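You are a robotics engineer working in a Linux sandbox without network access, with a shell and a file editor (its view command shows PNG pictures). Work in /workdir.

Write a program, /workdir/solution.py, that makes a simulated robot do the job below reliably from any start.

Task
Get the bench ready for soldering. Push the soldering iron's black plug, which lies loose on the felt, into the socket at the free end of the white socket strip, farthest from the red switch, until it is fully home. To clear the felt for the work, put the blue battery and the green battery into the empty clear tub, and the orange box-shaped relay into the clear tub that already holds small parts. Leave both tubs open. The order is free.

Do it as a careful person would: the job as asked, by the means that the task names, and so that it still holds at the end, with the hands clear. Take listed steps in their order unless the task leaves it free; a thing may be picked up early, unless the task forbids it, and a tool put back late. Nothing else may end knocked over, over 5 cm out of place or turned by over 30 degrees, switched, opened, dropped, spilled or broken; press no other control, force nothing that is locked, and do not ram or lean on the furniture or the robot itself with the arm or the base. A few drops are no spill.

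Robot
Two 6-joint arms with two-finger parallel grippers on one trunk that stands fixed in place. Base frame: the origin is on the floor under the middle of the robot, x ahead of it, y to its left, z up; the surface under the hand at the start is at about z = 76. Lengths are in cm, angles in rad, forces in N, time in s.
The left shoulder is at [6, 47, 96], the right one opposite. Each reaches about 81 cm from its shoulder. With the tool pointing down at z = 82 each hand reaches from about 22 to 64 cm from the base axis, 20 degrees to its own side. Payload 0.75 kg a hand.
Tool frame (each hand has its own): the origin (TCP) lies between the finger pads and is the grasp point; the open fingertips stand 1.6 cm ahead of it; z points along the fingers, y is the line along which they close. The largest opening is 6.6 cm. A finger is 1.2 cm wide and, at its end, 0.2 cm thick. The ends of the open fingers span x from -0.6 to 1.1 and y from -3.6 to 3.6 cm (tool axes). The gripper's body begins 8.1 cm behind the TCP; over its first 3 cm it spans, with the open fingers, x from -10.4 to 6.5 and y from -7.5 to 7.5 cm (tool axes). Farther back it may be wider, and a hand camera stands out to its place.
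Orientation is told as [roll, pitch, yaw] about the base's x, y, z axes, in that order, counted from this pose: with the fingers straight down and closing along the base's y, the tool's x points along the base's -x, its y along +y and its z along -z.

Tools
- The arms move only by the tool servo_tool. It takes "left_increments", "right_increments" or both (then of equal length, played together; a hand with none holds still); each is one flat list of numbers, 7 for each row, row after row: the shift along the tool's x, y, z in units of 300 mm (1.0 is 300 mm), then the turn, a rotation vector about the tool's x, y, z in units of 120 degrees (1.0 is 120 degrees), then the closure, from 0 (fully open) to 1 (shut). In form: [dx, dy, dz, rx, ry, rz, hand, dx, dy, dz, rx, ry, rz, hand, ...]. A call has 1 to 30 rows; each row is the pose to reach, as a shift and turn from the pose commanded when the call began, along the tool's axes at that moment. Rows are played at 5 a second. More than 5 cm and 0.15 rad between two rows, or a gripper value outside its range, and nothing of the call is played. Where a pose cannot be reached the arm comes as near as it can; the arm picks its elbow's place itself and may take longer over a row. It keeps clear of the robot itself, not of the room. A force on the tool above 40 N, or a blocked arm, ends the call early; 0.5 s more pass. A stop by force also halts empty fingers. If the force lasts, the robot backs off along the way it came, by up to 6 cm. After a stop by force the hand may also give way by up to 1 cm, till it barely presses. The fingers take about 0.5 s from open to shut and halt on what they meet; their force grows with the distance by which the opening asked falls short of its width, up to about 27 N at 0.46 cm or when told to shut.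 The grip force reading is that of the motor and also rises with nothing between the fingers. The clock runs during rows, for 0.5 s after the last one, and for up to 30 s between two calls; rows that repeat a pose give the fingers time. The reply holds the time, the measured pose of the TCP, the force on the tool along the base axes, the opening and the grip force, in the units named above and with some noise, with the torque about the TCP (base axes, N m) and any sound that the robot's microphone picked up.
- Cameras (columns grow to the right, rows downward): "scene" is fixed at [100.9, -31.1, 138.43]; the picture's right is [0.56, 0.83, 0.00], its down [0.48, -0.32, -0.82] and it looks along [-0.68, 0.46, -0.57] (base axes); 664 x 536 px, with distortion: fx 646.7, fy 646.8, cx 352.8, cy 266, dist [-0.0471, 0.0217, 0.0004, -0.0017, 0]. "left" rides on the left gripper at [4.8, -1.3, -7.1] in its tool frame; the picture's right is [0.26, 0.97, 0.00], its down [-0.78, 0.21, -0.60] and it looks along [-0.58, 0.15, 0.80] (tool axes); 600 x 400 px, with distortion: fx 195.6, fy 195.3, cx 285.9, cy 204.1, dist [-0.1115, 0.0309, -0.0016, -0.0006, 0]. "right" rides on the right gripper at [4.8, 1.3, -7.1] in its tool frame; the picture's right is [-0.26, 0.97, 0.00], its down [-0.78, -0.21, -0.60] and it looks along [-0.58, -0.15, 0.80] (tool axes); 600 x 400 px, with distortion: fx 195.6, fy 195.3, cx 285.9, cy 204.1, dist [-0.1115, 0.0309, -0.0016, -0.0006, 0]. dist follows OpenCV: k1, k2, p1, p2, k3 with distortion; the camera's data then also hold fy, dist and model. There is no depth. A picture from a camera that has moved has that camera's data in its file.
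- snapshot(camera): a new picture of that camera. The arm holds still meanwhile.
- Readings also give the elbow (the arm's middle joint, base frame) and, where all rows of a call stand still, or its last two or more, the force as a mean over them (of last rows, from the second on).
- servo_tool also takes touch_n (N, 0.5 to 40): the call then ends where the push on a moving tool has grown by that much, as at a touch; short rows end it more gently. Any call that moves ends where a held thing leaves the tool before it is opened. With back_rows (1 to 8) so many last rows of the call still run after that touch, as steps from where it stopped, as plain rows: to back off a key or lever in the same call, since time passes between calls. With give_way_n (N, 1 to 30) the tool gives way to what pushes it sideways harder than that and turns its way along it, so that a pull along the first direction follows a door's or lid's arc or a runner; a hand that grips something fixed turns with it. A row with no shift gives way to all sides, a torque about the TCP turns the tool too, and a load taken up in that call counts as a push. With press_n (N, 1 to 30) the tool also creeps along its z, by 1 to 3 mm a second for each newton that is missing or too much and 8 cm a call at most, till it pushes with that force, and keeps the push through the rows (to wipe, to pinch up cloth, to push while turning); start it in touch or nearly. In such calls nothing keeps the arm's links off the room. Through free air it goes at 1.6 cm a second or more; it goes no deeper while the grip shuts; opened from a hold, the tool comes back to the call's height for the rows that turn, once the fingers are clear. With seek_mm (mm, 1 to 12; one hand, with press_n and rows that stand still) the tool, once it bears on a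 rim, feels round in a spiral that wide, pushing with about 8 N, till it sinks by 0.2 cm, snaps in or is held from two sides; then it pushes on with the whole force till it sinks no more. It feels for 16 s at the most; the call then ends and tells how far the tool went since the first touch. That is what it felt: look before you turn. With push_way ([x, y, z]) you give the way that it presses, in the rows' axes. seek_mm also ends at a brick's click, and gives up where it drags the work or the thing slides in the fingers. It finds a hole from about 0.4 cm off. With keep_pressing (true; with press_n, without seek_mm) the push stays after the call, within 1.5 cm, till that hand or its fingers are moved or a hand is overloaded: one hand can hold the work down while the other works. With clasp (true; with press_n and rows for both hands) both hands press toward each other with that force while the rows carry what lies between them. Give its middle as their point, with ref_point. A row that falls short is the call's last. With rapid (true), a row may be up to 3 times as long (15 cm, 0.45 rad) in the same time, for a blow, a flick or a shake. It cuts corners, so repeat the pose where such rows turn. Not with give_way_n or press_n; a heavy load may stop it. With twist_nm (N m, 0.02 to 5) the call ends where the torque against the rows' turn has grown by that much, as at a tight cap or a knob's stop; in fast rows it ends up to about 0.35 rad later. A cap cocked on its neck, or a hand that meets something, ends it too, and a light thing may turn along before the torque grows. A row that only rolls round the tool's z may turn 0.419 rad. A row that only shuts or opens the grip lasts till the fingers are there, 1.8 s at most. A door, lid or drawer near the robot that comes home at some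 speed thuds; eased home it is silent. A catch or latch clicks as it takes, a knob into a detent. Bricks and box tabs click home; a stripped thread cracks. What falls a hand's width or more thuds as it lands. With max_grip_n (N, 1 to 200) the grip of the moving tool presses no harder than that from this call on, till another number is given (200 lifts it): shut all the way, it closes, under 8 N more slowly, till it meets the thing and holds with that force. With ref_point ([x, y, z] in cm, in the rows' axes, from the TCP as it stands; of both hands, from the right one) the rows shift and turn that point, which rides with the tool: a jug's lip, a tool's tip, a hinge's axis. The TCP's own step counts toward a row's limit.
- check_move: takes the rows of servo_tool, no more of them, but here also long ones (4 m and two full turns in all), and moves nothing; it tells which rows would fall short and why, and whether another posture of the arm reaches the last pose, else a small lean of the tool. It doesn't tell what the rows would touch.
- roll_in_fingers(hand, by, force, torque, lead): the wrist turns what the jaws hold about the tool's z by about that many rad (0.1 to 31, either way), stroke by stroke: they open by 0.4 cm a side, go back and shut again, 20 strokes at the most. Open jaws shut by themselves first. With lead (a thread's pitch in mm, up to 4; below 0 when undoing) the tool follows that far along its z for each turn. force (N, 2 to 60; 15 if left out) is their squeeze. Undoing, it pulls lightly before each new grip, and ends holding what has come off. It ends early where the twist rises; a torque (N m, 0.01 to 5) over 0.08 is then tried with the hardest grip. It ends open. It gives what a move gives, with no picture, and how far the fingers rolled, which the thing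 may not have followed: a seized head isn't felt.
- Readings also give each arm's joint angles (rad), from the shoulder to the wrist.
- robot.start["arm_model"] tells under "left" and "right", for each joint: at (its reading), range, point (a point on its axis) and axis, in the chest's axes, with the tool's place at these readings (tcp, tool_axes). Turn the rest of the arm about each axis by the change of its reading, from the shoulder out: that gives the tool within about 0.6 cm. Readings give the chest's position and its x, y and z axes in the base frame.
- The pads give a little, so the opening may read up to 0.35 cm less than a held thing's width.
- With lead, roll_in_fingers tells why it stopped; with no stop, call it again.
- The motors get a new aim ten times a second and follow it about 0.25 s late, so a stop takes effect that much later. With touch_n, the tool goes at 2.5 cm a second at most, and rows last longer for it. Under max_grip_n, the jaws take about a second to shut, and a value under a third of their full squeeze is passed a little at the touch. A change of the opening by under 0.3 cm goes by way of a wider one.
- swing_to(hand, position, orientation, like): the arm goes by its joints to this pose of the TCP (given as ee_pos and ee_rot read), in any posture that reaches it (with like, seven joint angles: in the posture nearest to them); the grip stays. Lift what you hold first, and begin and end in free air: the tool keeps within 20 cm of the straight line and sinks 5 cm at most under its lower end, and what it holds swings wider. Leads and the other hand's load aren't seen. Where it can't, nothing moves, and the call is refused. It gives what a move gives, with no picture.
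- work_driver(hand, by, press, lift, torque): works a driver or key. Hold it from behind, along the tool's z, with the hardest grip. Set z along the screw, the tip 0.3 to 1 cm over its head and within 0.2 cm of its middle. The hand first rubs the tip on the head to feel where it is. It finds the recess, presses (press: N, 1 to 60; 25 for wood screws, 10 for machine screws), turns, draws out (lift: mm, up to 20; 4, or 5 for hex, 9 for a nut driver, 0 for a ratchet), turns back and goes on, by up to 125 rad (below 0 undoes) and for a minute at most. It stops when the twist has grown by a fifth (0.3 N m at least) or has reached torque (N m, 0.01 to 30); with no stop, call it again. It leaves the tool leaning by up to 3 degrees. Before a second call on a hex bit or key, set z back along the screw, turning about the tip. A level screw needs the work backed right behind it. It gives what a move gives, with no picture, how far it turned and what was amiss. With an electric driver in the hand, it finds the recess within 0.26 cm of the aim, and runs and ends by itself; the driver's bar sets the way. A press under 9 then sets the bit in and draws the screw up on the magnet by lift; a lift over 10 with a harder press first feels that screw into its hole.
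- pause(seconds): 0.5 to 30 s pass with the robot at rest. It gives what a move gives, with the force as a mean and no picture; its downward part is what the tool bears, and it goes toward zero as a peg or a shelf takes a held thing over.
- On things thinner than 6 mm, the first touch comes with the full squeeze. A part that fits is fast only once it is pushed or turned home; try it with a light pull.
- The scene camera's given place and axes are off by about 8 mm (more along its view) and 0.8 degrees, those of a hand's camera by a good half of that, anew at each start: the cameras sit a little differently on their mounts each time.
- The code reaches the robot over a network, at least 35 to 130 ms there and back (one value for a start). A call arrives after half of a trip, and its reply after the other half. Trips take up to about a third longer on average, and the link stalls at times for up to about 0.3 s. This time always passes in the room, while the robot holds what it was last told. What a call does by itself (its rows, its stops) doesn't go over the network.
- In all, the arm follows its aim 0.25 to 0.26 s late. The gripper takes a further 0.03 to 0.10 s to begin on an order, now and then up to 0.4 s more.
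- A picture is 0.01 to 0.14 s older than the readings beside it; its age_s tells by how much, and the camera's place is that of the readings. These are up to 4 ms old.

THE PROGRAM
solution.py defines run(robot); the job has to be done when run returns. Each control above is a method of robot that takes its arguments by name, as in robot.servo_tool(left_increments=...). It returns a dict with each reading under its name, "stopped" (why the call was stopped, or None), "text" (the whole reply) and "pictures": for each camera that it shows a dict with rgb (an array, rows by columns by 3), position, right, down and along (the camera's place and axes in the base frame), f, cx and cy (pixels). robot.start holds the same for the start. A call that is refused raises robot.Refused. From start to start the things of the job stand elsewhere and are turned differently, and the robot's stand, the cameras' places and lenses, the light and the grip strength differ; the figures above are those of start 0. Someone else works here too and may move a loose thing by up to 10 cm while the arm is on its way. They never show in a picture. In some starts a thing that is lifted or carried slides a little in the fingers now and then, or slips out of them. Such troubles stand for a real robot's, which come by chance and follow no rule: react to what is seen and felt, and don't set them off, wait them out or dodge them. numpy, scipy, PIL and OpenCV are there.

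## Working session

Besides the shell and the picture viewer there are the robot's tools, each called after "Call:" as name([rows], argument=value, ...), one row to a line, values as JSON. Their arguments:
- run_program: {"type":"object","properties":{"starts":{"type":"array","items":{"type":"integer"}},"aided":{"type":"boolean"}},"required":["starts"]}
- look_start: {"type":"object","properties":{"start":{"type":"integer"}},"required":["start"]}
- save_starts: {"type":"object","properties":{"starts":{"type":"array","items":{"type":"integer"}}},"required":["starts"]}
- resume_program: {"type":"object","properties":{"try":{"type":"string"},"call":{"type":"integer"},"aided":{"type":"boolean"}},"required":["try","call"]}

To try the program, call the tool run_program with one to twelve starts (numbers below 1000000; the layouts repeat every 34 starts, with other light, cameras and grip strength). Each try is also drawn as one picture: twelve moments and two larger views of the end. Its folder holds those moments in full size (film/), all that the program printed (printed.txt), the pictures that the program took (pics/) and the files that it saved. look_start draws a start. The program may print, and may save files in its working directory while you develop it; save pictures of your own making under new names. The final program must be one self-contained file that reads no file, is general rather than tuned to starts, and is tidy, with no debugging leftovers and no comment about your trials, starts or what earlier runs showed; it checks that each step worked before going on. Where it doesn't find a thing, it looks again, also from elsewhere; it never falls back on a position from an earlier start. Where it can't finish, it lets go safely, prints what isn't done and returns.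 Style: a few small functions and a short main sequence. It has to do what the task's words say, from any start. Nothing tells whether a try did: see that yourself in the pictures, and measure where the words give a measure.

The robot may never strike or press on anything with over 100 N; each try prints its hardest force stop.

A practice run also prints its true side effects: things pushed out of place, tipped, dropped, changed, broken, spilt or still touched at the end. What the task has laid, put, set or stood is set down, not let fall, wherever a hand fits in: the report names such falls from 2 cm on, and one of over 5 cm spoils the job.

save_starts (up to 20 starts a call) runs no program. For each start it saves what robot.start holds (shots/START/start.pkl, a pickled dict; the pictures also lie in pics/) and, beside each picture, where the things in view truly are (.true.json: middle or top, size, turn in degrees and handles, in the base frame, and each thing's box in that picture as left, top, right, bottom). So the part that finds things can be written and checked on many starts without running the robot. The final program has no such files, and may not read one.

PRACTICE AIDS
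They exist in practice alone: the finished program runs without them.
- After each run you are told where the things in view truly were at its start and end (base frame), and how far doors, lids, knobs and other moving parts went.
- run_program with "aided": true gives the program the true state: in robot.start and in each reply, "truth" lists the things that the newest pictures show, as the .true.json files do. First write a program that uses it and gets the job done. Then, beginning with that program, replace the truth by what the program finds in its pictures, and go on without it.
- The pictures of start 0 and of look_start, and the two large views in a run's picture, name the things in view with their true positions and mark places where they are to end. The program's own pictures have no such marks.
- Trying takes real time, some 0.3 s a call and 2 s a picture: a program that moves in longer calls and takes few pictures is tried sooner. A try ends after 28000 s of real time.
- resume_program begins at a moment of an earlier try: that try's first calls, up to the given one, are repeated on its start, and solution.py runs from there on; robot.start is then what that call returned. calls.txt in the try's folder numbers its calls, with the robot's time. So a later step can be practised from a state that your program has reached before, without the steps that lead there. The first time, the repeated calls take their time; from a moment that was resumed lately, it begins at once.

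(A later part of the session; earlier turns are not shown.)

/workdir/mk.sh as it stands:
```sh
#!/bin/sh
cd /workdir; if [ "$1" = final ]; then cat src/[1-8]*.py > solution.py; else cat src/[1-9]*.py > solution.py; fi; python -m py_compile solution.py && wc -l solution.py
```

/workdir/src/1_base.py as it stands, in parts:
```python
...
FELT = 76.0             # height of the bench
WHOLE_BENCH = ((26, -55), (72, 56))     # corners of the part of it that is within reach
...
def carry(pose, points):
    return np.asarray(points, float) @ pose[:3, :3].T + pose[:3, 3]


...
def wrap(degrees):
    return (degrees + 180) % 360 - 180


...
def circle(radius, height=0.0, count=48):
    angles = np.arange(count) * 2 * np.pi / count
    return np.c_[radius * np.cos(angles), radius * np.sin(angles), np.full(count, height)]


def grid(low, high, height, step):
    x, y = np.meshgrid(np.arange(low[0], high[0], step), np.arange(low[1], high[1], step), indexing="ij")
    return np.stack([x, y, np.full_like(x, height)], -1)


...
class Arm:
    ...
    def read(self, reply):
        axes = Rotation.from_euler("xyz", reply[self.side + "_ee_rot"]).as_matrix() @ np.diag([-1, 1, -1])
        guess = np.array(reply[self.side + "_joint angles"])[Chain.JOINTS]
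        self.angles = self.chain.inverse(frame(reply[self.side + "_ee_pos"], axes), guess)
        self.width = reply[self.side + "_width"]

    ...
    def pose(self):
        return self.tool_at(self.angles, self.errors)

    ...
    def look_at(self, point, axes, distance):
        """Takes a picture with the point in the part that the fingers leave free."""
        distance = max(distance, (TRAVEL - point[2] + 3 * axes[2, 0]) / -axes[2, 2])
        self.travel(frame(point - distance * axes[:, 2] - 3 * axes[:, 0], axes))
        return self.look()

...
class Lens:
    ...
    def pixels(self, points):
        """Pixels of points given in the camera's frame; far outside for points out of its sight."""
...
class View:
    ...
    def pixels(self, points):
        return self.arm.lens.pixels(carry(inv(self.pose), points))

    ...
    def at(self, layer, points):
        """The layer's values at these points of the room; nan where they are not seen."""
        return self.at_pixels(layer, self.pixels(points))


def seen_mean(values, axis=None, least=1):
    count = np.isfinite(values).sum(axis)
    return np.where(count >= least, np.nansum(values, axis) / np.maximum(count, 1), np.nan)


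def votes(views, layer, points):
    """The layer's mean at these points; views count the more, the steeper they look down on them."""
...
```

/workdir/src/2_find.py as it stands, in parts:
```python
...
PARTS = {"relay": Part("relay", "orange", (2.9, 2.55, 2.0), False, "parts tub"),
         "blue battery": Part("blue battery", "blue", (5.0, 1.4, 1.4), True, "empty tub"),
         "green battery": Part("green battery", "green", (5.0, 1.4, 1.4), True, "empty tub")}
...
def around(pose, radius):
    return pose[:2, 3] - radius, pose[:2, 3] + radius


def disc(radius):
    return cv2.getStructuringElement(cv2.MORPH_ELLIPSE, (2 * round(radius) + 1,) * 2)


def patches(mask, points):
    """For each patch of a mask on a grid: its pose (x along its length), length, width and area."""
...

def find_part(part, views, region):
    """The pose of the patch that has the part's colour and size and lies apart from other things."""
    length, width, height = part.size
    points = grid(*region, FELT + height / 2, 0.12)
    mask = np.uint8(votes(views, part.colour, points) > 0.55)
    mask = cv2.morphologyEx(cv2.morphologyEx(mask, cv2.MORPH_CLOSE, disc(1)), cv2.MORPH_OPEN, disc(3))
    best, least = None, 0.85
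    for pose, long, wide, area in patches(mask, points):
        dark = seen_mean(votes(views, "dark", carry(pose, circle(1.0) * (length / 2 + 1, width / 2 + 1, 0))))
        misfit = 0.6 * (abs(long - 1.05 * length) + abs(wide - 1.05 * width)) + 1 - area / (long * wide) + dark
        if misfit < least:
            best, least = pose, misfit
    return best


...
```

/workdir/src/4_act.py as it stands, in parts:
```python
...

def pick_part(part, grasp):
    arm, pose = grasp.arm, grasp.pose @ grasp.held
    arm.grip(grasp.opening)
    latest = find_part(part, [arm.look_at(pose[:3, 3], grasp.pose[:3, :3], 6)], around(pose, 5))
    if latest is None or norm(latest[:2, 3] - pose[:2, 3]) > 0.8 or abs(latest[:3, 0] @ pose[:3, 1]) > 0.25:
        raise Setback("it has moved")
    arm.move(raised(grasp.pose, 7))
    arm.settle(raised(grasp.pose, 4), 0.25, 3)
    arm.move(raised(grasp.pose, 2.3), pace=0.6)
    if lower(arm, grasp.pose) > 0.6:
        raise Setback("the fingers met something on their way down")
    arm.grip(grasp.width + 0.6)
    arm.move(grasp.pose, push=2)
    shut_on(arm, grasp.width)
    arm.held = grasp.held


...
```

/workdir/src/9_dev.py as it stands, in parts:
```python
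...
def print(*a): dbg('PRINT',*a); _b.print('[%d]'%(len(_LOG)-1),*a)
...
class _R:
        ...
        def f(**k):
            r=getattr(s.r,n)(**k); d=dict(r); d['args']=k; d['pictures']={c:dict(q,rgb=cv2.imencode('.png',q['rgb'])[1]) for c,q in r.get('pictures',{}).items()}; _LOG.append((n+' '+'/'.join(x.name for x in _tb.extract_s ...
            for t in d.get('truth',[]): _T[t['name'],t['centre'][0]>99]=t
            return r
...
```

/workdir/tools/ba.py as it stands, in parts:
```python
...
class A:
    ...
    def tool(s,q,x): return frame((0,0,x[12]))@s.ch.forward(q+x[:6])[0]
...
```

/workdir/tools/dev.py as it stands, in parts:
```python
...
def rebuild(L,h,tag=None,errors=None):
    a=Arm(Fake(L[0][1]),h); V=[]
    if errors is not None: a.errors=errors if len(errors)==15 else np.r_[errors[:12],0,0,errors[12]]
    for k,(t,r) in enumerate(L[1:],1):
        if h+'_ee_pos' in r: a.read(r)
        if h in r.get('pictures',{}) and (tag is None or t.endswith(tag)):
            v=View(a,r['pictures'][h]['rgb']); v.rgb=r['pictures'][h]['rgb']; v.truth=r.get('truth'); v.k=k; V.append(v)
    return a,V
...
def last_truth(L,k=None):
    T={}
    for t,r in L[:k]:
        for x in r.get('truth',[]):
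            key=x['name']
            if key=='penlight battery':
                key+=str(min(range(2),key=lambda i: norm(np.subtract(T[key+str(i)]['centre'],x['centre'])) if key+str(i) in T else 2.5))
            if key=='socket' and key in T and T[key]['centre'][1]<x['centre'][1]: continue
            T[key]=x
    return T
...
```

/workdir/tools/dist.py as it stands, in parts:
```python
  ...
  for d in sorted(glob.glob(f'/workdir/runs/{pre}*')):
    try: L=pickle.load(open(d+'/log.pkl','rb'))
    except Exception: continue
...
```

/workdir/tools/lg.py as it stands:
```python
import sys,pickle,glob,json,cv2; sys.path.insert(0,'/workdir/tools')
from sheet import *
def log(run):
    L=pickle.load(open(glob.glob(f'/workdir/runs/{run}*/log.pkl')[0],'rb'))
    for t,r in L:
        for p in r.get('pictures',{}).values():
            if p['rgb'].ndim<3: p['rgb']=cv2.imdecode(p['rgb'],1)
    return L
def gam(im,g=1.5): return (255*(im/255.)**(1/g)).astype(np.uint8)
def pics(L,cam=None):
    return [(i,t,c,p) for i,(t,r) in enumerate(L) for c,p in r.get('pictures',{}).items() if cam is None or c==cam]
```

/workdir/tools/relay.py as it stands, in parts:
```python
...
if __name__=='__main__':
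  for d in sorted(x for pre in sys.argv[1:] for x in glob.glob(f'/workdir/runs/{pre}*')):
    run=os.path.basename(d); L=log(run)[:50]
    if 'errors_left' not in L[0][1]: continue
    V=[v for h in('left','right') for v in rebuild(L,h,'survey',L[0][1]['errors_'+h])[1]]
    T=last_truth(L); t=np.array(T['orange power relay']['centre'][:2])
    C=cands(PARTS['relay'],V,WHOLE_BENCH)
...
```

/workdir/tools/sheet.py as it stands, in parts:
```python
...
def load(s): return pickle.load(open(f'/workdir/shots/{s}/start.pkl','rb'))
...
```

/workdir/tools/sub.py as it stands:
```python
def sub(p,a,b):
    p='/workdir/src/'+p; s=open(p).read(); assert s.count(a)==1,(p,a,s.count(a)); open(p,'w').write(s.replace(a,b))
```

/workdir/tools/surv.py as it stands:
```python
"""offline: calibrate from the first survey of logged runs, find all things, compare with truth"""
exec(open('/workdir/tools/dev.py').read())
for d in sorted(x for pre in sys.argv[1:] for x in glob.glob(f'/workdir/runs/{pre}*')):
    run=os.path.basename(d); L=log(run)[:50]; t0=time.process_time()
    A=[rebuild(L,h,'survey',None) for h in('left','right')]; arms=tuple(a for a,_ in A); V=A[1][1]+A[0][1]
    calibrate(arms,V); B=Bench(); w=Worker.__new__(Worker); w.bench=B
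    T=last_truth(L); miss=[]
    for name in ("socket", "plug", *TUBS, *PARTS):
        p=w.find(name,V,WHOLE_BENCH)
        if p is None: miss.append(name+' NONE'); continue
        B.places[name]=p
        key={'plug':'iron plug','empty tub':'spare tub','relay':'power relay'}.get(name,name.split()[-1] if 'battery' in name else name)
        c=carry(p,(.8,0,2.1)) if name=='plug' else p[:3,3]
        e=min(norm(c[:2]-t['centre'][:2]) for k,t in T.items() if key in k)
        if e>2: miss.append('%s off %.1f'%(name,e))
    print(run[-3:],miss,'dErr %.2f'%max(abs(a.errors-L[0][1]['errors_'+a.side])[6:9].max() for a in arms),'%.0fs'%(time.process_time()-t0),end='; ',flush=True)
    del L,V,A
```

```bash
cd /workdir && cat > /tmp/a.py <<'EOF'
exec(open('/workdir/tools/dev.py').read())
ims=[]
for run in ['027_start197','027_start202']:
    L=log(run)[:50]
    V=[v for h in('left','right') for v in rebuild(L,h,'survey',L[0][1]['errors_'+h])[1]]
    pts=grid((26,-55),(72,0),FELT+1,0.1)
    acc=0;W=0
    for v in V:
        px=v.pixels(pts); ok=np.isfinite(v.at('felt',pts)); rays=v.pose[:3,3]-pts; w=ok*(rays[...,2]/norm(rays,axis=-1))**8
        c=cv2.remap(v.rgb,px[...,0].astype('f4'),px[...,1].astype('f4'),cv2.INTER_LINEAR)
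        acc=acc+c*w[...,None]; W=W+w
    im=gam(np.uint8(acc/np.maximum(W,1e-6)[...,None]),1.6)
    m=np.nan_to_num(votes(V,'orange',pts)); 
    ims.append(np.hstack([im[::-1,::-1],np.uint8(np.dstack([m*255]*3))[::-1,::-1]]))
cv2.imwrite('view/relay.png',np.vstack(ims)[...,::-1])
EOF
python /tmp/a.py
```

```text
(no output)
```

View /workdir/view/relay.png

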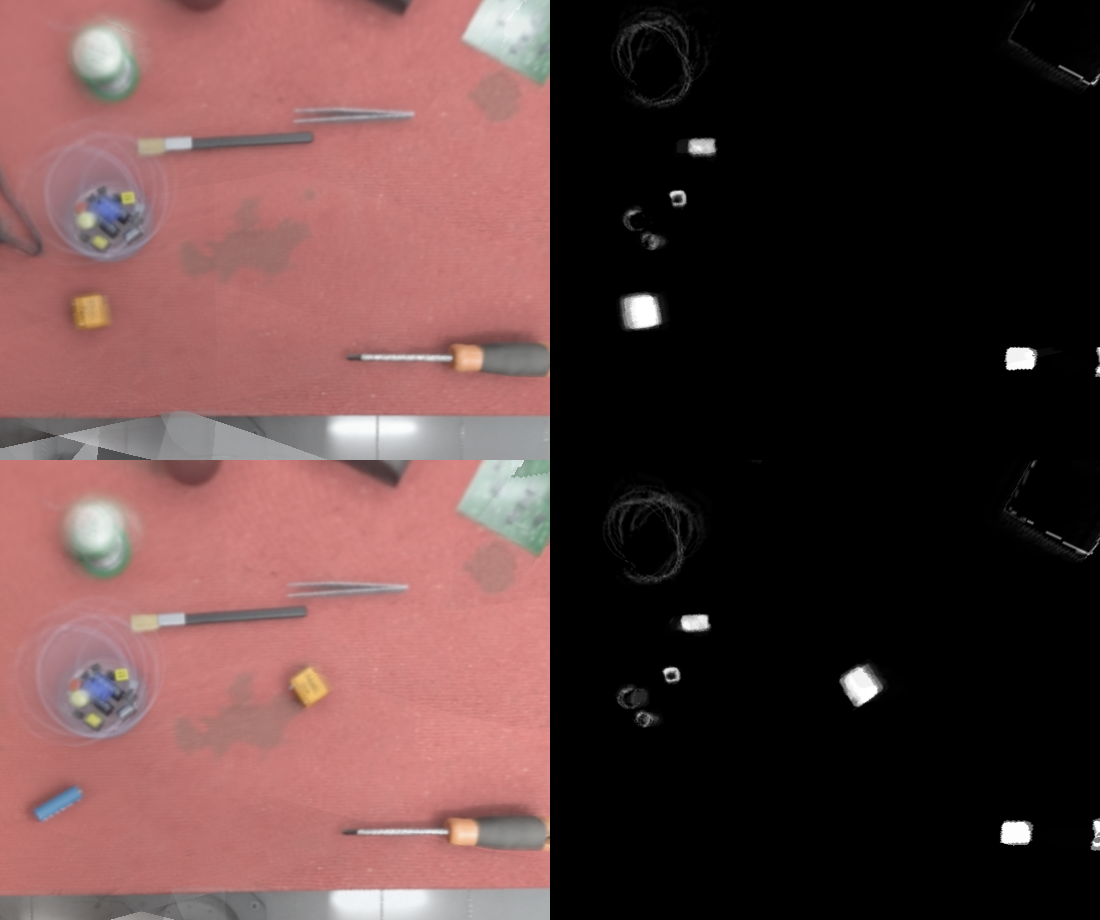

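```bash
cd /workdir && cat > tools/relay2.py <<'EOF'
"""offline: features of relay candidates from the survey and locate views (with logged calibration)"""
exec(open('/workdir/tools/dev.py').read())
def cands(part, views, region):
    length, width, height = part.size
    points = grid(*region, FELT + height / 2, 0.12)
    mask = np.uint8(votes(views, part.colour, points) > 0.55)
    mask = cv2.morphologyEx(cv2.morphologyEx(mask, cv2.MORPH_CLOSE, disc(1)), cv2.MORPH_OPEN, disc(3))
    out=[]
    for pose, long, wide, area in patches(mask, points):
        if area<3: continue
        dark = seen_mean(votes(views, "dark", carry(pose, circle(1.0) * (length / 2 + 1, width / 2 + 1, 0))))
        inner=carry(pose,np.r_[circle(.3),circle(.6),circle(.9)]*(1,.7,0))
        hue=seen_mean(votes(views,'hue',inner)); sat=seen_mean(votes(views,'sat',inner))
        fh=np.nanmedian(votes(views,'hue',carry(pose,circle(4))-(0,0,1)))
        out.append([pose[0,3],pose[1,3],long,wide,area/(long*wide),float(dark),float(hue),float(sat),fh])
    return out
def addhue(V):
    for v in V:
        h,s,_=cv2.cvtColor(cv2.GaussianBlur(v.rgb.astype('f4'),(0,0),.8),cv2.COLOR_RGB2HSV).transpose(2,0,1)
        v.layers['hue']=np.float16(wrap(h)); v.layers['sat']=np.float16(s); del v.rgb
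R=[]
for d in sorted(x for pre in sys.argv[1:] for x in glob.glob(f'/workdir/runs/{pre}*')):
    run=os.path.basename(d)
    if not os.path.exists(d+'/log.pkl'): continue
    L=log(run)[:75]
    if 'errors_left' not in L[0][1]: continue
    A=[v for h in('left','right') for v in rebuild(L,h,None,L[0][1]['errors_'+h])[1]]; addhue(A)
    V=[v for v in A if L[v.k][0].endswith('survey')]
    t=np.array(last_truth(L[:50])['orange power relay']['centre'][:2])
    for c in cands(PARTS['relay'],V,WHOLE_BENCH): R.append((run,'survey',norm(c[:2]-t)<1.6,c))
    C=sorted((v for v in A if L[v.k][0].endswith('locate')),key=lambda v:v.k)[3:6]
    if len(C)==3:
        for c in cands(PARTS['relay'],C,(t-9,t+9)): R.append((run,'close',norm(c[:2]-t)<1.6,c))
    del L,V,A,C
pickle.dump(R,open('/workdir/view/relay_%s.pkl'%sys.argv[1],'wb'))
EOF
(python tools/relay2.py 017 018 019 020 021 & python tools/relay2.py 022 023 024 026 027; wait) 2>&1 | tail; cat > /tmp/a.py <<'EOF'
import pickle,numpy as np
np.set_printoptions(precision=2,suppress=True,linewidth=190)
R=sum((pickle.load(open('/workdir/view/relay_%s.pkl'%s,'rb')) for s in('017','022')),[])
print('x y long wide fill dark hue sat felthue')
for kind in('survey','close'):
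    for nm,f in(('true',lambda r:r[2]),('collar',lambda r:not r[2] and r[3][1]<-40 and r[3][0]<45),('other',lambda r:not r[2] and not(r[3][1]<-40 and r[3][0]<45))):
        X=np.array([r[3]+[r[3][6]-r[3][8]] for r in R if r[1]==kind and f(r)])
        if len(X): print(kind,nm,len(X)); print(np.nanpercentile(X,[0,5,50,95,100],axis=0))
EOF
python /tmp/a.py
```

```text
x y long wide fill dark hue sat felthue
survey true 54
[[ 31.79 -34.6    3.06   2.7    0.79   0.    27.24   0.38  -4.63  23.38]
 [ 33.15 -32.6    3.12   2.76   0.83   0.    27.97   0.47  -1.47  24.85]
 [ 41.31 -24.46   3.37   2.99   0.86   0.    30.19   0.64   1.82  28.38]
 [ 53.28  -7.     3.68   3.29   0.89   0.01  35.3    0.72   4.29  35.69]
 [ 53.66  -5.44   3.84   3.36   0.9    0.01  37.24   0.73   5.57  37.88]]
survey collar 42
[[ 33.68 -53.2    2.16   1.71   0.57   0.14  19.61   0.16  -1.39  15.74]
 [ 33.82 -52.77   2.4    1.92   0.69   0.15  19.75   0.35  -0.97  16.86]
 [ 34.93 -47.08   2.77   2.16   0.83   0.2   20.69   0.5    1.78  18.79]
 [ 36.08 -46.42   3.71   2.39   0.9    0.22  25.62   0.55   4.44  24.75]
 [ 36.14 -46.32   4.44   2.4    0.92   0.22  29.23   0.57   4.82  28.5 ]]
survey other 48
[[ 27.61 -49.95   2.52   1.08   0.56   0.    19.89   0.16  -7.36   0.94]
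 [ 55.23 -20.54   2.52   1.31   0.63   0.    21.6    0.17  -4.99   3.11]
 [ 56.3  -15.13   2.64   1.44   0.84   0.    29.51   0.34  -1.89  31.33]
 [ 61.31  44.85   8.37   1.68   0.91   0.04  33.6    0.4   18.75  37.08]
 [ 66.04  51.44  11.64   1.95   0.92   0.16  58.85   0.42  22.35  50.4 ]]
close true 28
[[ 31.87 -34.43   3.     2.16   0.81   0.    25.11   0.45  -5.29  22.89]
 [ 32.64 -32.04   3.18   2.77   0.85   0.    26.74   0.51  -1.03  23.33]
 [ 40.93 -23.8    3.29   2.88   0.89   0.    29.65   0.6    1.58  27.86]
 [ 52.32  -7.65   3.39   2.99   0.92   0.    32.54   0.76   4.15  33.13]
 [ 53.64  -5.29   3.94   3.08   0.95   0.    34.13   0.79   4.9   38.05]]
close other 2
[[ 56.82 -15.18   2.64   1.44   0.84   0.    36.52   0.41   1.52  34.06]
 [ 56.84 -15.17   2.65   1.44   0.85   0.    36.53   0.41   1.57  34.11]
 [ 57.01 -15.09   2.71   1.48   0.88   0.    36.57   0.42   2.04  34.53]
 [ 57.18 -15.01   2.78   1.52   0.91   0.    36.62   0.43   2.51  34.95]
 [ 57.2  -15.     2.78   1.52   0.91   0.    36.62   0.44   2.56  35.  ]]
```

```bash
cd /workdir && cat > tools/parts2.py <<'EOF'
"""offline: features of all candidates of every find_part call in logged runs"""
exec(open('/workdir/tools/dev.py').read())
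def cands(part, views, region):
    length, width, height = part.size
    points = grid(*region, FELT + height / 2, 0.12)
    mask = np.uint8(votes(views, part.colour, points) > 0.55)
    mask = cv2.morphologyEx(cv2.morphologyEx(mask, cv2.MORPH_CLOSE, disc(1)), cv2.MORPH_OPEN, disc(3))
    for pose, long, wide, area in patches(mask, points):
        if area<2.5: continue
        dark = seen_mean(votes(views, "dark", carry(pose, circle(1.0) * (length / 2 + 1, width / 2 + 1, 0))))
        yield [pose[0,3],pose[1,3],long,wide,area/(long*wide),float(dark)]
def loose(L,k,part):
    T=[x for x in last_truth(L[:k+1]).values() if ('orange power relay' if part.name=='relay' else 'penlight battery') in x['name']]
    return [np.array(x['centre'][:2]) for x in T]
R=[]
for d in sorted(x for pre in sys.argv[1:] for x in glob.glob(f'/workdir/runs/{pre}*')):
    run=os.path.basename(d)
    if not os.path.exists(d+'/log.pkl'): continue
    L=log(run)
    if 'errors_left' not in L[0][1]: continue
    L=[(t,r if t.endswith(('survey','locate','pick_part')) else dict(r,pictures={})) if k else (t,r) for k,(t,r) in enumerate(L)]
    A=sorted([v for h in('left','right') for v in rebuild(L,h,None,L[0][1]['errors_'+h])[1]],key=lambda v:v.k)
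    V=[v for v in A if L[v.k][0].endswith('survey')][:22]
    for part in PARTS.values():
        T=loose(L,V[-1].k,part)
        for c in cands(part,V,WHOLE_BENCH): R.append((run,part.name,'survey',min(norm(c[:2]-t) for t in T)<1.6,c))
        for i,v in enumerate(A):
            if L[v.k][0].endswith('pick_part'):
                for t in loose(L,v.k,part):
                    if norm(t-v.tool[:2,3])<8:
                        for kind,W in(('single',[v]),('close',A[i-3:i])):
                            for c in cands(part,W,(t-5,t+5)): R.append((run,part.name,kind,norm(c[:2]-t)<1.6,c))
    del L,V,A
pickle.dump(R,open('/workdir/view/parts_%s.pkl'%sys.argv[1],'wb'))
EOF
(python tools/parts2.py 017 018 019 020 021 027 026 & python tools/parts2.py 022 023 024; wait) 2>&1 | tail; cat > /tmp/a.py <<'EOF'
import pickle,numpy as np
np.set_printoptions(precision=2,suppress=True,linewidth=190)
R=sum((pickle.load(open('/workdir/view/parts_%s.pkl'%s,'rb')) for s in('017','022')),[])
S={'relay':(2.9,2.55,2.0),'blue battery':(5,1.4,1.4),'green battery':(5,1.4,1.4)}
F={'old':lambda c,s:.6*(abs(c[2]-1.05*s[0])+abs(c[3]-1.05*s[1]))+1-c[4]+c[5],
   'new':lambda c,s:.6*(abs(c[2]-s[0]-.18*s[2])+abs(c[3]-s[1]-.18*s[2]))+1-c[4]+2*c[5]}
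for p in S:
  for kind in('survey','close','single'):
    for tv in(True,False):
        X=[r[4] for r in R if r[1]==p and r[2]==kind and r[3]==tv]
        if X: print(p,kind,tv,len(X),np.median(X,0)[2:] if tv else '',*[(n,np.nanpercentile([f(c,S[p]) for c in X],[50,90,100] if tv else [0,10,50])) for n,f in F.items()])
for r in R:
    if r[3] and F['new'](r[4],S[r[1]])>.6: print(r[:3],np.array(r[4]))
EOF
python /tmp/a.py
```

```text
relay survey True 54 [3.37 2.99 0.86 0.  ] ('old', array([0.56, 0.75, 0.85])) ('new', array([0.31, 0.51, 0.58]))
relay survey False 107  ('old', array([0.56, 0.71, 1.15])) ('new', array([0.96, 1.08, 1.44]))
relay close True 35 [3.28 2.87 0.89 0.  ] ('old', array([0.36, 0.44, 0.46])) ('new', array([0.16, 0.2 , 0.23]))
relay single True 35 [3.32 2.91 0.89 0.  ] ('old', array([0.41, 0.52, 1.1 ])) ('new', array([0.16, 0.3 , 0.83]))
blue battery survey True 54 [4.87 1.49 0.86 0.  ] ('old', array([0.42, 0.58, 0.63])) ('new', array([0.5 , 0.7 , 0.76]))
blue battery survey False 32  ('old', array([2.33, 2.46, 2.59])) ('new', array([2.63, 2.8 , 2.92]))
blue battery close True 38 [5.03 1.47 0.86 0.  ] ('old', array([0.29, 0.35, 0.46])) ('new', array([0.38, 0.46, 0.76]))
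blue battery single True 38 [5.12 1.49 0.86 0.  ] ('old', array([0.25, 0.33, 0.43])) ('new', array([0.33, 0.44, 0.69]))
green battery survey True 54 [4.92 1.53 0.85 0.  ] ('old', array([0.43, 0.54, 0.67])) ('new', array([0.47, 0.59, 0.73]))
green battery survey False 65  ('old', array([1.03, 1.51, 2.04])) ('new', array([1.09, 1.68, 2.21]))
green battery close True 38 [5.05 1.52 0.86 0.  ] ('old', array([0.29, 0.45, 0.54])) ('new', array([0.35, 0.48, 0.63]))
green battery single True 38 [5.16 1.55 0.86 0.  ] ('old', array([0.24, 0.37, 0.46])) ('new', array([0.3 , 0.42, 0.65]))
('017_start75', 'blue battery', 'survey') [54.98 -2.24  4.64  1.49  0.86  0.  ]
('017_start75', 'green battery', 'survey') [59.37 13.87  4.87  1.62  0.81  0.09]
('017_start76', 'green battery', 'survey') [57.37  9.73  4.92  1.72  0.84  0.17]
('017_start76', 'green battery', 'single') [57.41  9.78  5.18  1.58  0.86  0.21]
('017_start76', 'green battery', 'close') [57.33  9.67  5.04  1.6   0.85  0.16]
('017_start76', 'green battery', 'close') [57.38  9.08  4.91  1.6   0.87  0.13]
('018_start89', 'blue battery', 'survey') [49.35 -1.1   4.64  1.36  0.81  0.01]
('019_start110', 'green battery', 'survey') [57.37  9.66  4.82  1.68  0.84  0.11]
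('020_start116', 'blue battery', 'survey') [34.82 -5.44  4.44  1.44  0.87  0.  ]
('021_start127', 'green battery', 'survey') [57.43 19.5   4.81  1.48  0.86  0.06]
('021_start128', 'blue battery', 'survey') [37.4  17.78  4.56  1.32  0.92  0.  ]
('021_start135', 'blue battery', 'survey') [38.89 -2.83  4.62  1.46  0.86  0.  ]
('026_start167', 'relay', 'single') [33.54 -9.38  3.77  3.6   0.89  0.  ]
('026_start167', 'blue battery', 'survey') [31.47  8.85  5.02  1.53  0.86  0.17]
('026_start167', 'blue battery', 'single') [31.52  8.78  5.22  1.52  0.85  0.21]
('026_start168', 'blue battery', 'survey') [37.6  -5.91  4.55  1.45  0.86  0.  ]
('026_start169', 'relay', 'single') [ 36.41 -22.51   3.96   3.04   0.87   0.  ]
('027_start168', 'blue battery', 'survey') [37.56 -5.88  4.59  1.49  0.85  0.  ]
('027_start202', 'blue battery', 'survey') [37.62 -5.85  4.67  1.45  0.85  0.  ]
('022_start146', 'blue battery', 'survey') [37.02 -9.    4.57  1.37  0.85  0.  ]
('022_start150', 'blue battery', 'survey') [34.78 -5.5   4.58  1.41  0.85  0.  ]
('024_start160', 'blue battery', 'survey') [47.06 -1.26  4.61  1.34  0.84  0.  ]
('024_start160', 'green battery', 'survey') [53.07 19.08  4.68  1.41  0.86  0.  ]
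('024_start162', 'blue battery', 'survey') [37.4  17.78  4.8   1.32  0.87  0.  ]
('024_start164', 'blue battery', 'survey') [29.6   7.46  5.04  1.56  0.84  0.21]
('024_start164', 'blue battery', 'single') [29.59  7.52  5.1   1.5   0.87  0.19]
('024_start164', 'blue battery', 'close') [29.63  7.52  5.08  1.49  0.87  0.21]
```

```bash
cd /workdir && cat > /tmp/a.py <<'EOF'
import pickle,numpy as np
np.set_printoptions(precision=2,suppress=True,linewidth=190)
R=sum((pickle.load(open('/workdir/view/parts_%s.pkl'%s,'rb')) for s in('017','022')),[])
S={'relay':(2.9,2.55,.4),'blue battery':(5,1.4,.05),'green battery':(5,1.4,.05)}
F={w:(lambda c,s,w=w:.6*(abs(c[2]-s[0]-s[2])+abs(c[3]-s[1]-s[2]))+1-c[4]+w*c[5]) for w in(1,1.5,2)}
for p in S:
  for kind in('survey','close','single'):
    for tv in(True,False):
        X=[r[4] for r in R if r[1]==p and r[2]==kind and r[3]==tv]
        if X: print(p,kind,tv,len(X),*[(n,np.nanpercentile([f(c,S[p]) for c in X],[50,90,100] if tv else [0,10,50])) for n,f in F.items()])
EOF
python /tmp/a.py; cat tools/sub.py
```

```text
relay survey True 54 (1, array([0.29, 0.48, 0.53])) (1.5, array([0.29, 0.49, 0.53])) (2, array([0.29, 0.49, 0.53]))
relay survey False 107 (1, array([0.79, 0.93, 1.46])) (1.5, array([0.9 , 1.03, 1.47])) (2, array([1.01, 1.13, 1.49]))
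relay close True 35 (1, array([0.18, 0.22, 0.27])) (1.5, array([0.18, 0.22, 0.27])) (2, array([0.18, 0.22, 0.27]))
relay single True 35 (1, array([0.16, 0.28, 0.79])) (1.5, array([0.16, 0.28, 0.79])) (2, array([0.16, 0.28, 0.79]))
blue battery survey True 54 (1, array([0.3 , 0.45, 0.5 ])) (1.5, array([0.31, 0.46, 0.54])) (2, array([0.31, 0.47, 0.65]))
blue battery survey False 32 (1, array([2.22, 2.35, 2.48])) (1.5, array([2.41, 2.54, 2.68])) (2, array([2.6 , 2.75, 2.88]))
blue battery close True 38 (1, array([0.2 , 0.26, 0.39])) (1.5, array([0.2 , 0.27, 0.5 ])) (2, array([0.2 , 0.29, 0.6 ]))
blue battery single True 38 (1, array([0.22, 0.28, 0.51])) (1.5, array([0.22, 0.28, 0.61])) (2, array([0.22, 0.28, 0.72]))
green battery survey True 54 (1, array([0.32, 0.43, 0.56])) (1.5, array([0.33, 0.46, 0.65])) (2, array([0.33, 0.5 , 0.73]))
green battery survey False 65 (1, array([1.16, 1.61, 2.15])) (1.5, array([1.25, 1.72, 2.24])) (2, array([1.34, 1.79, 2.36]))
green battery close True 38 (1, array([0.2 , 0.36, 0.43])) (1.5, array([0.2, 0.4, 0.5])) (2, array([0.2 , 0.43, 0.57]))
green battery single True 38 (1, array([0.28, 0.43, 0.53])) (1.5, array([0.28, 0.49, 0.62])) (2, array([0.28, 0.54, 0.72]))
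def sub(p,a,b):
    p='/workdir/src/'+p; s=open(p).read(); assert s.count(a)==1,(p,a,s.count(a)); open(p,'w').write(s.replace(a,b))
```

```bash
cd /workdir && grep -h "find_part relay" runs/02[2346]*/dbg.txt | sed 's/  */ /g' | python -c "
import sys,re
for l in sys.stdin:
    m=re.match(r'\[(\d+)\] find_part relay \[(.*?)\] y(\S+) t\S+ TRUE \[\(\[(.*?)\], (\S+),',l)
    if not m: print('??',l[:100].strip()); continue
    p=[float(x) for x in m[2].split()]; t=[float(x) for x in m[4].split(',')]
    d=(float(m[3])-float(m[5])+90)%180-90
    if abs(d)>6 or abs(p[0]-t[0])+abs(p[1]-t[1])>1.4: print(m[1],p,t,round(d))
"; grep -h "PRINT" runs/02[23467]*/dbg.txt | sed 's/^\[[0-9]*\]//' | sort | uniq -c | sort -rn
```

```text
48 [41.43, -5.42, 77.0] [40.5, -6.0, 77.0] 3
61 [41.48, -5.29, 77.0] [40.5, -6.0, 77.0] -1
48 [52.97, -25.44, 77.0] [52.2, -26.0, 77.0] -82
61 [52.98, -25.31, 77.0] [52.2, -26.0, 77.0] 0
48 [39.02, -7.0, 77.0] [38.9, -6.9, 77.0] -89
?? [88] find_part relay None TRUE [([32.9, -9.6, 77.0], -44.0, 0)]
88 [48.86, -31.23, 77.0] [49.4, -31.3, 77.0] -33
?? [88] find_part relay None TRUE [([36.2, -22.7, 77.0], -169.0, 0)]
     26  PRINT The bench is ready.
      3  PRINT relay: it has moved
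      3  PRINT green battery: it has moved
      2  PRINT plug: it has moved
      2  PRINT blue battery: it has moved
      1  PRINT relay: neither hand gets at it
      1  PRINT plug: the socket is nowhere to be seen
      1  PRINT plug: the pins do not find the holes
      1  PRINT plug: the left arm stopped short: stopped in row 2 (left hand): the force on the tool passed its limit at 40 N (the readings are from after the stop); the commanded pose is now the measured one
      1  PRINT plug: the left arm stopped short: stopped in row 17 (left hand): the held thing left the tool; the commanded pose is now the measured one
      1  PRINT plug: the left arm stopped short: stopped in row 12 (left hand): the force on the tool passed its limit at 47 N (the readings are from after the stop); the commanded pose is now the measured one
      1  PRINT plug: the left arm stopped short: stopped in row 11 (left hand): the force on the tool passed its limit at 40 N (the readings are from after the stop); the commanded pose is now the measured one
      1  PRINT blue battery: the fingers met something on their way down
```

```bash
cd /workdir && cp -r src bak/src_d && cat > /tmp/e.py <<'EOF'
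exec(open('/workdir/tools/sub.py').read())
sub('2_find.py','''def find_part(part, views, region):
    """The pose of the patch that has the part's colour and size and lies apart from other things."""
    length, width, height = part.size
''','''def find_part(part, views, region, tolerance=0.85):
    """The pose of the patch that has the part's colour and size and lies apart from other things."""
    length, width, height = part.size
    smear = 0.05 if part.round else 0.4     # a box's sides add to its patch
''')
sub('2_find.py','best, least = None, 0.85\n    for pose, long','best, least = None, tolerance\n    for pose, long')
sub('2_find.py','misfit = 0.6 * (abs(long - 1.05 * length) + abs(wide - 1.05 * width)) + 1 - area / (long * wide) + dark',
 'misfit = 0.6 * (abs(long - smear - length) + abs(wide - smear - width)) + 1 - area / (long * wide) + 1.5 * dark')
sub('4_act.py','''    latest = find_part(part, [arm.look_at(pose[:3, 3], grasp.pose[:3, :3], 6)], around(pose, 5))
    if latest is None or norm(latest[:2, 3] - pose[:2, 3]) > 0.8 or abs(latest[:3, 0] @ pose[:3, 1]) > 0.25:
''','''    latest = find_part(part, [arm.look_at(pose[:3, 3], grasp.pose[:3, :3], 6)], around(pose, 5), tolerance=1.4)
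    if latest is None or norm(latest[:2, 3] - pose[:2, 3]) > 0.8 or abs(latest[:2, 0] @ pose[:2, :2]).min() > 0.25:
''')
EOF
python /tmp/e.py && ./mk.sh && (python tools/surv.py 027 024_start16[0-2] 019 > /tmp/s1.txt & python tools/surv.py 020 021_start12 017 > /tmp/s2.txt; wait); cat /tmp/s1.txt; echo; cat /tmp/s2.txt
```

```text
1451 solution.py
102 [] dErr 0.01 22s; 109 [] dErr 0.01 22s; 110 [] dErr 0.01 33s; 122 [] dErr 0.00 22s; 123 [] dErr 0.00 23s; 124 [] dErr 0.00 21s; 160 [] dErr 0.00 22s; 161 [] dErr 0.01 34s; 162 [] dErr 0.01 23s; 168 [] dErr 0.01 34s; 183 [] dErr 0.00 22s; 197 [] dErr 0.01 23s; 202 [] dErr 0.01 33s; Traceback (most recent call last):
  File "/workdir/tools/surv.py", line 4, in <module>
    run=os.path.basename(d); L=log(run)[:50]; t0=time.process_time()
                               ~~~^^^^^
  File "/workdir/tools/lg.py", line 4, in log
    L=pickle.load(open(glob.glob(f'/workdir/runs/{run}*/log.pkl')[0],'rb'))
                       ~~~~~~~~~~~~~~~~~~~~~~~~~~~~~~~~~~~~~~~~~~^^^
IndexError: list index out of range
```

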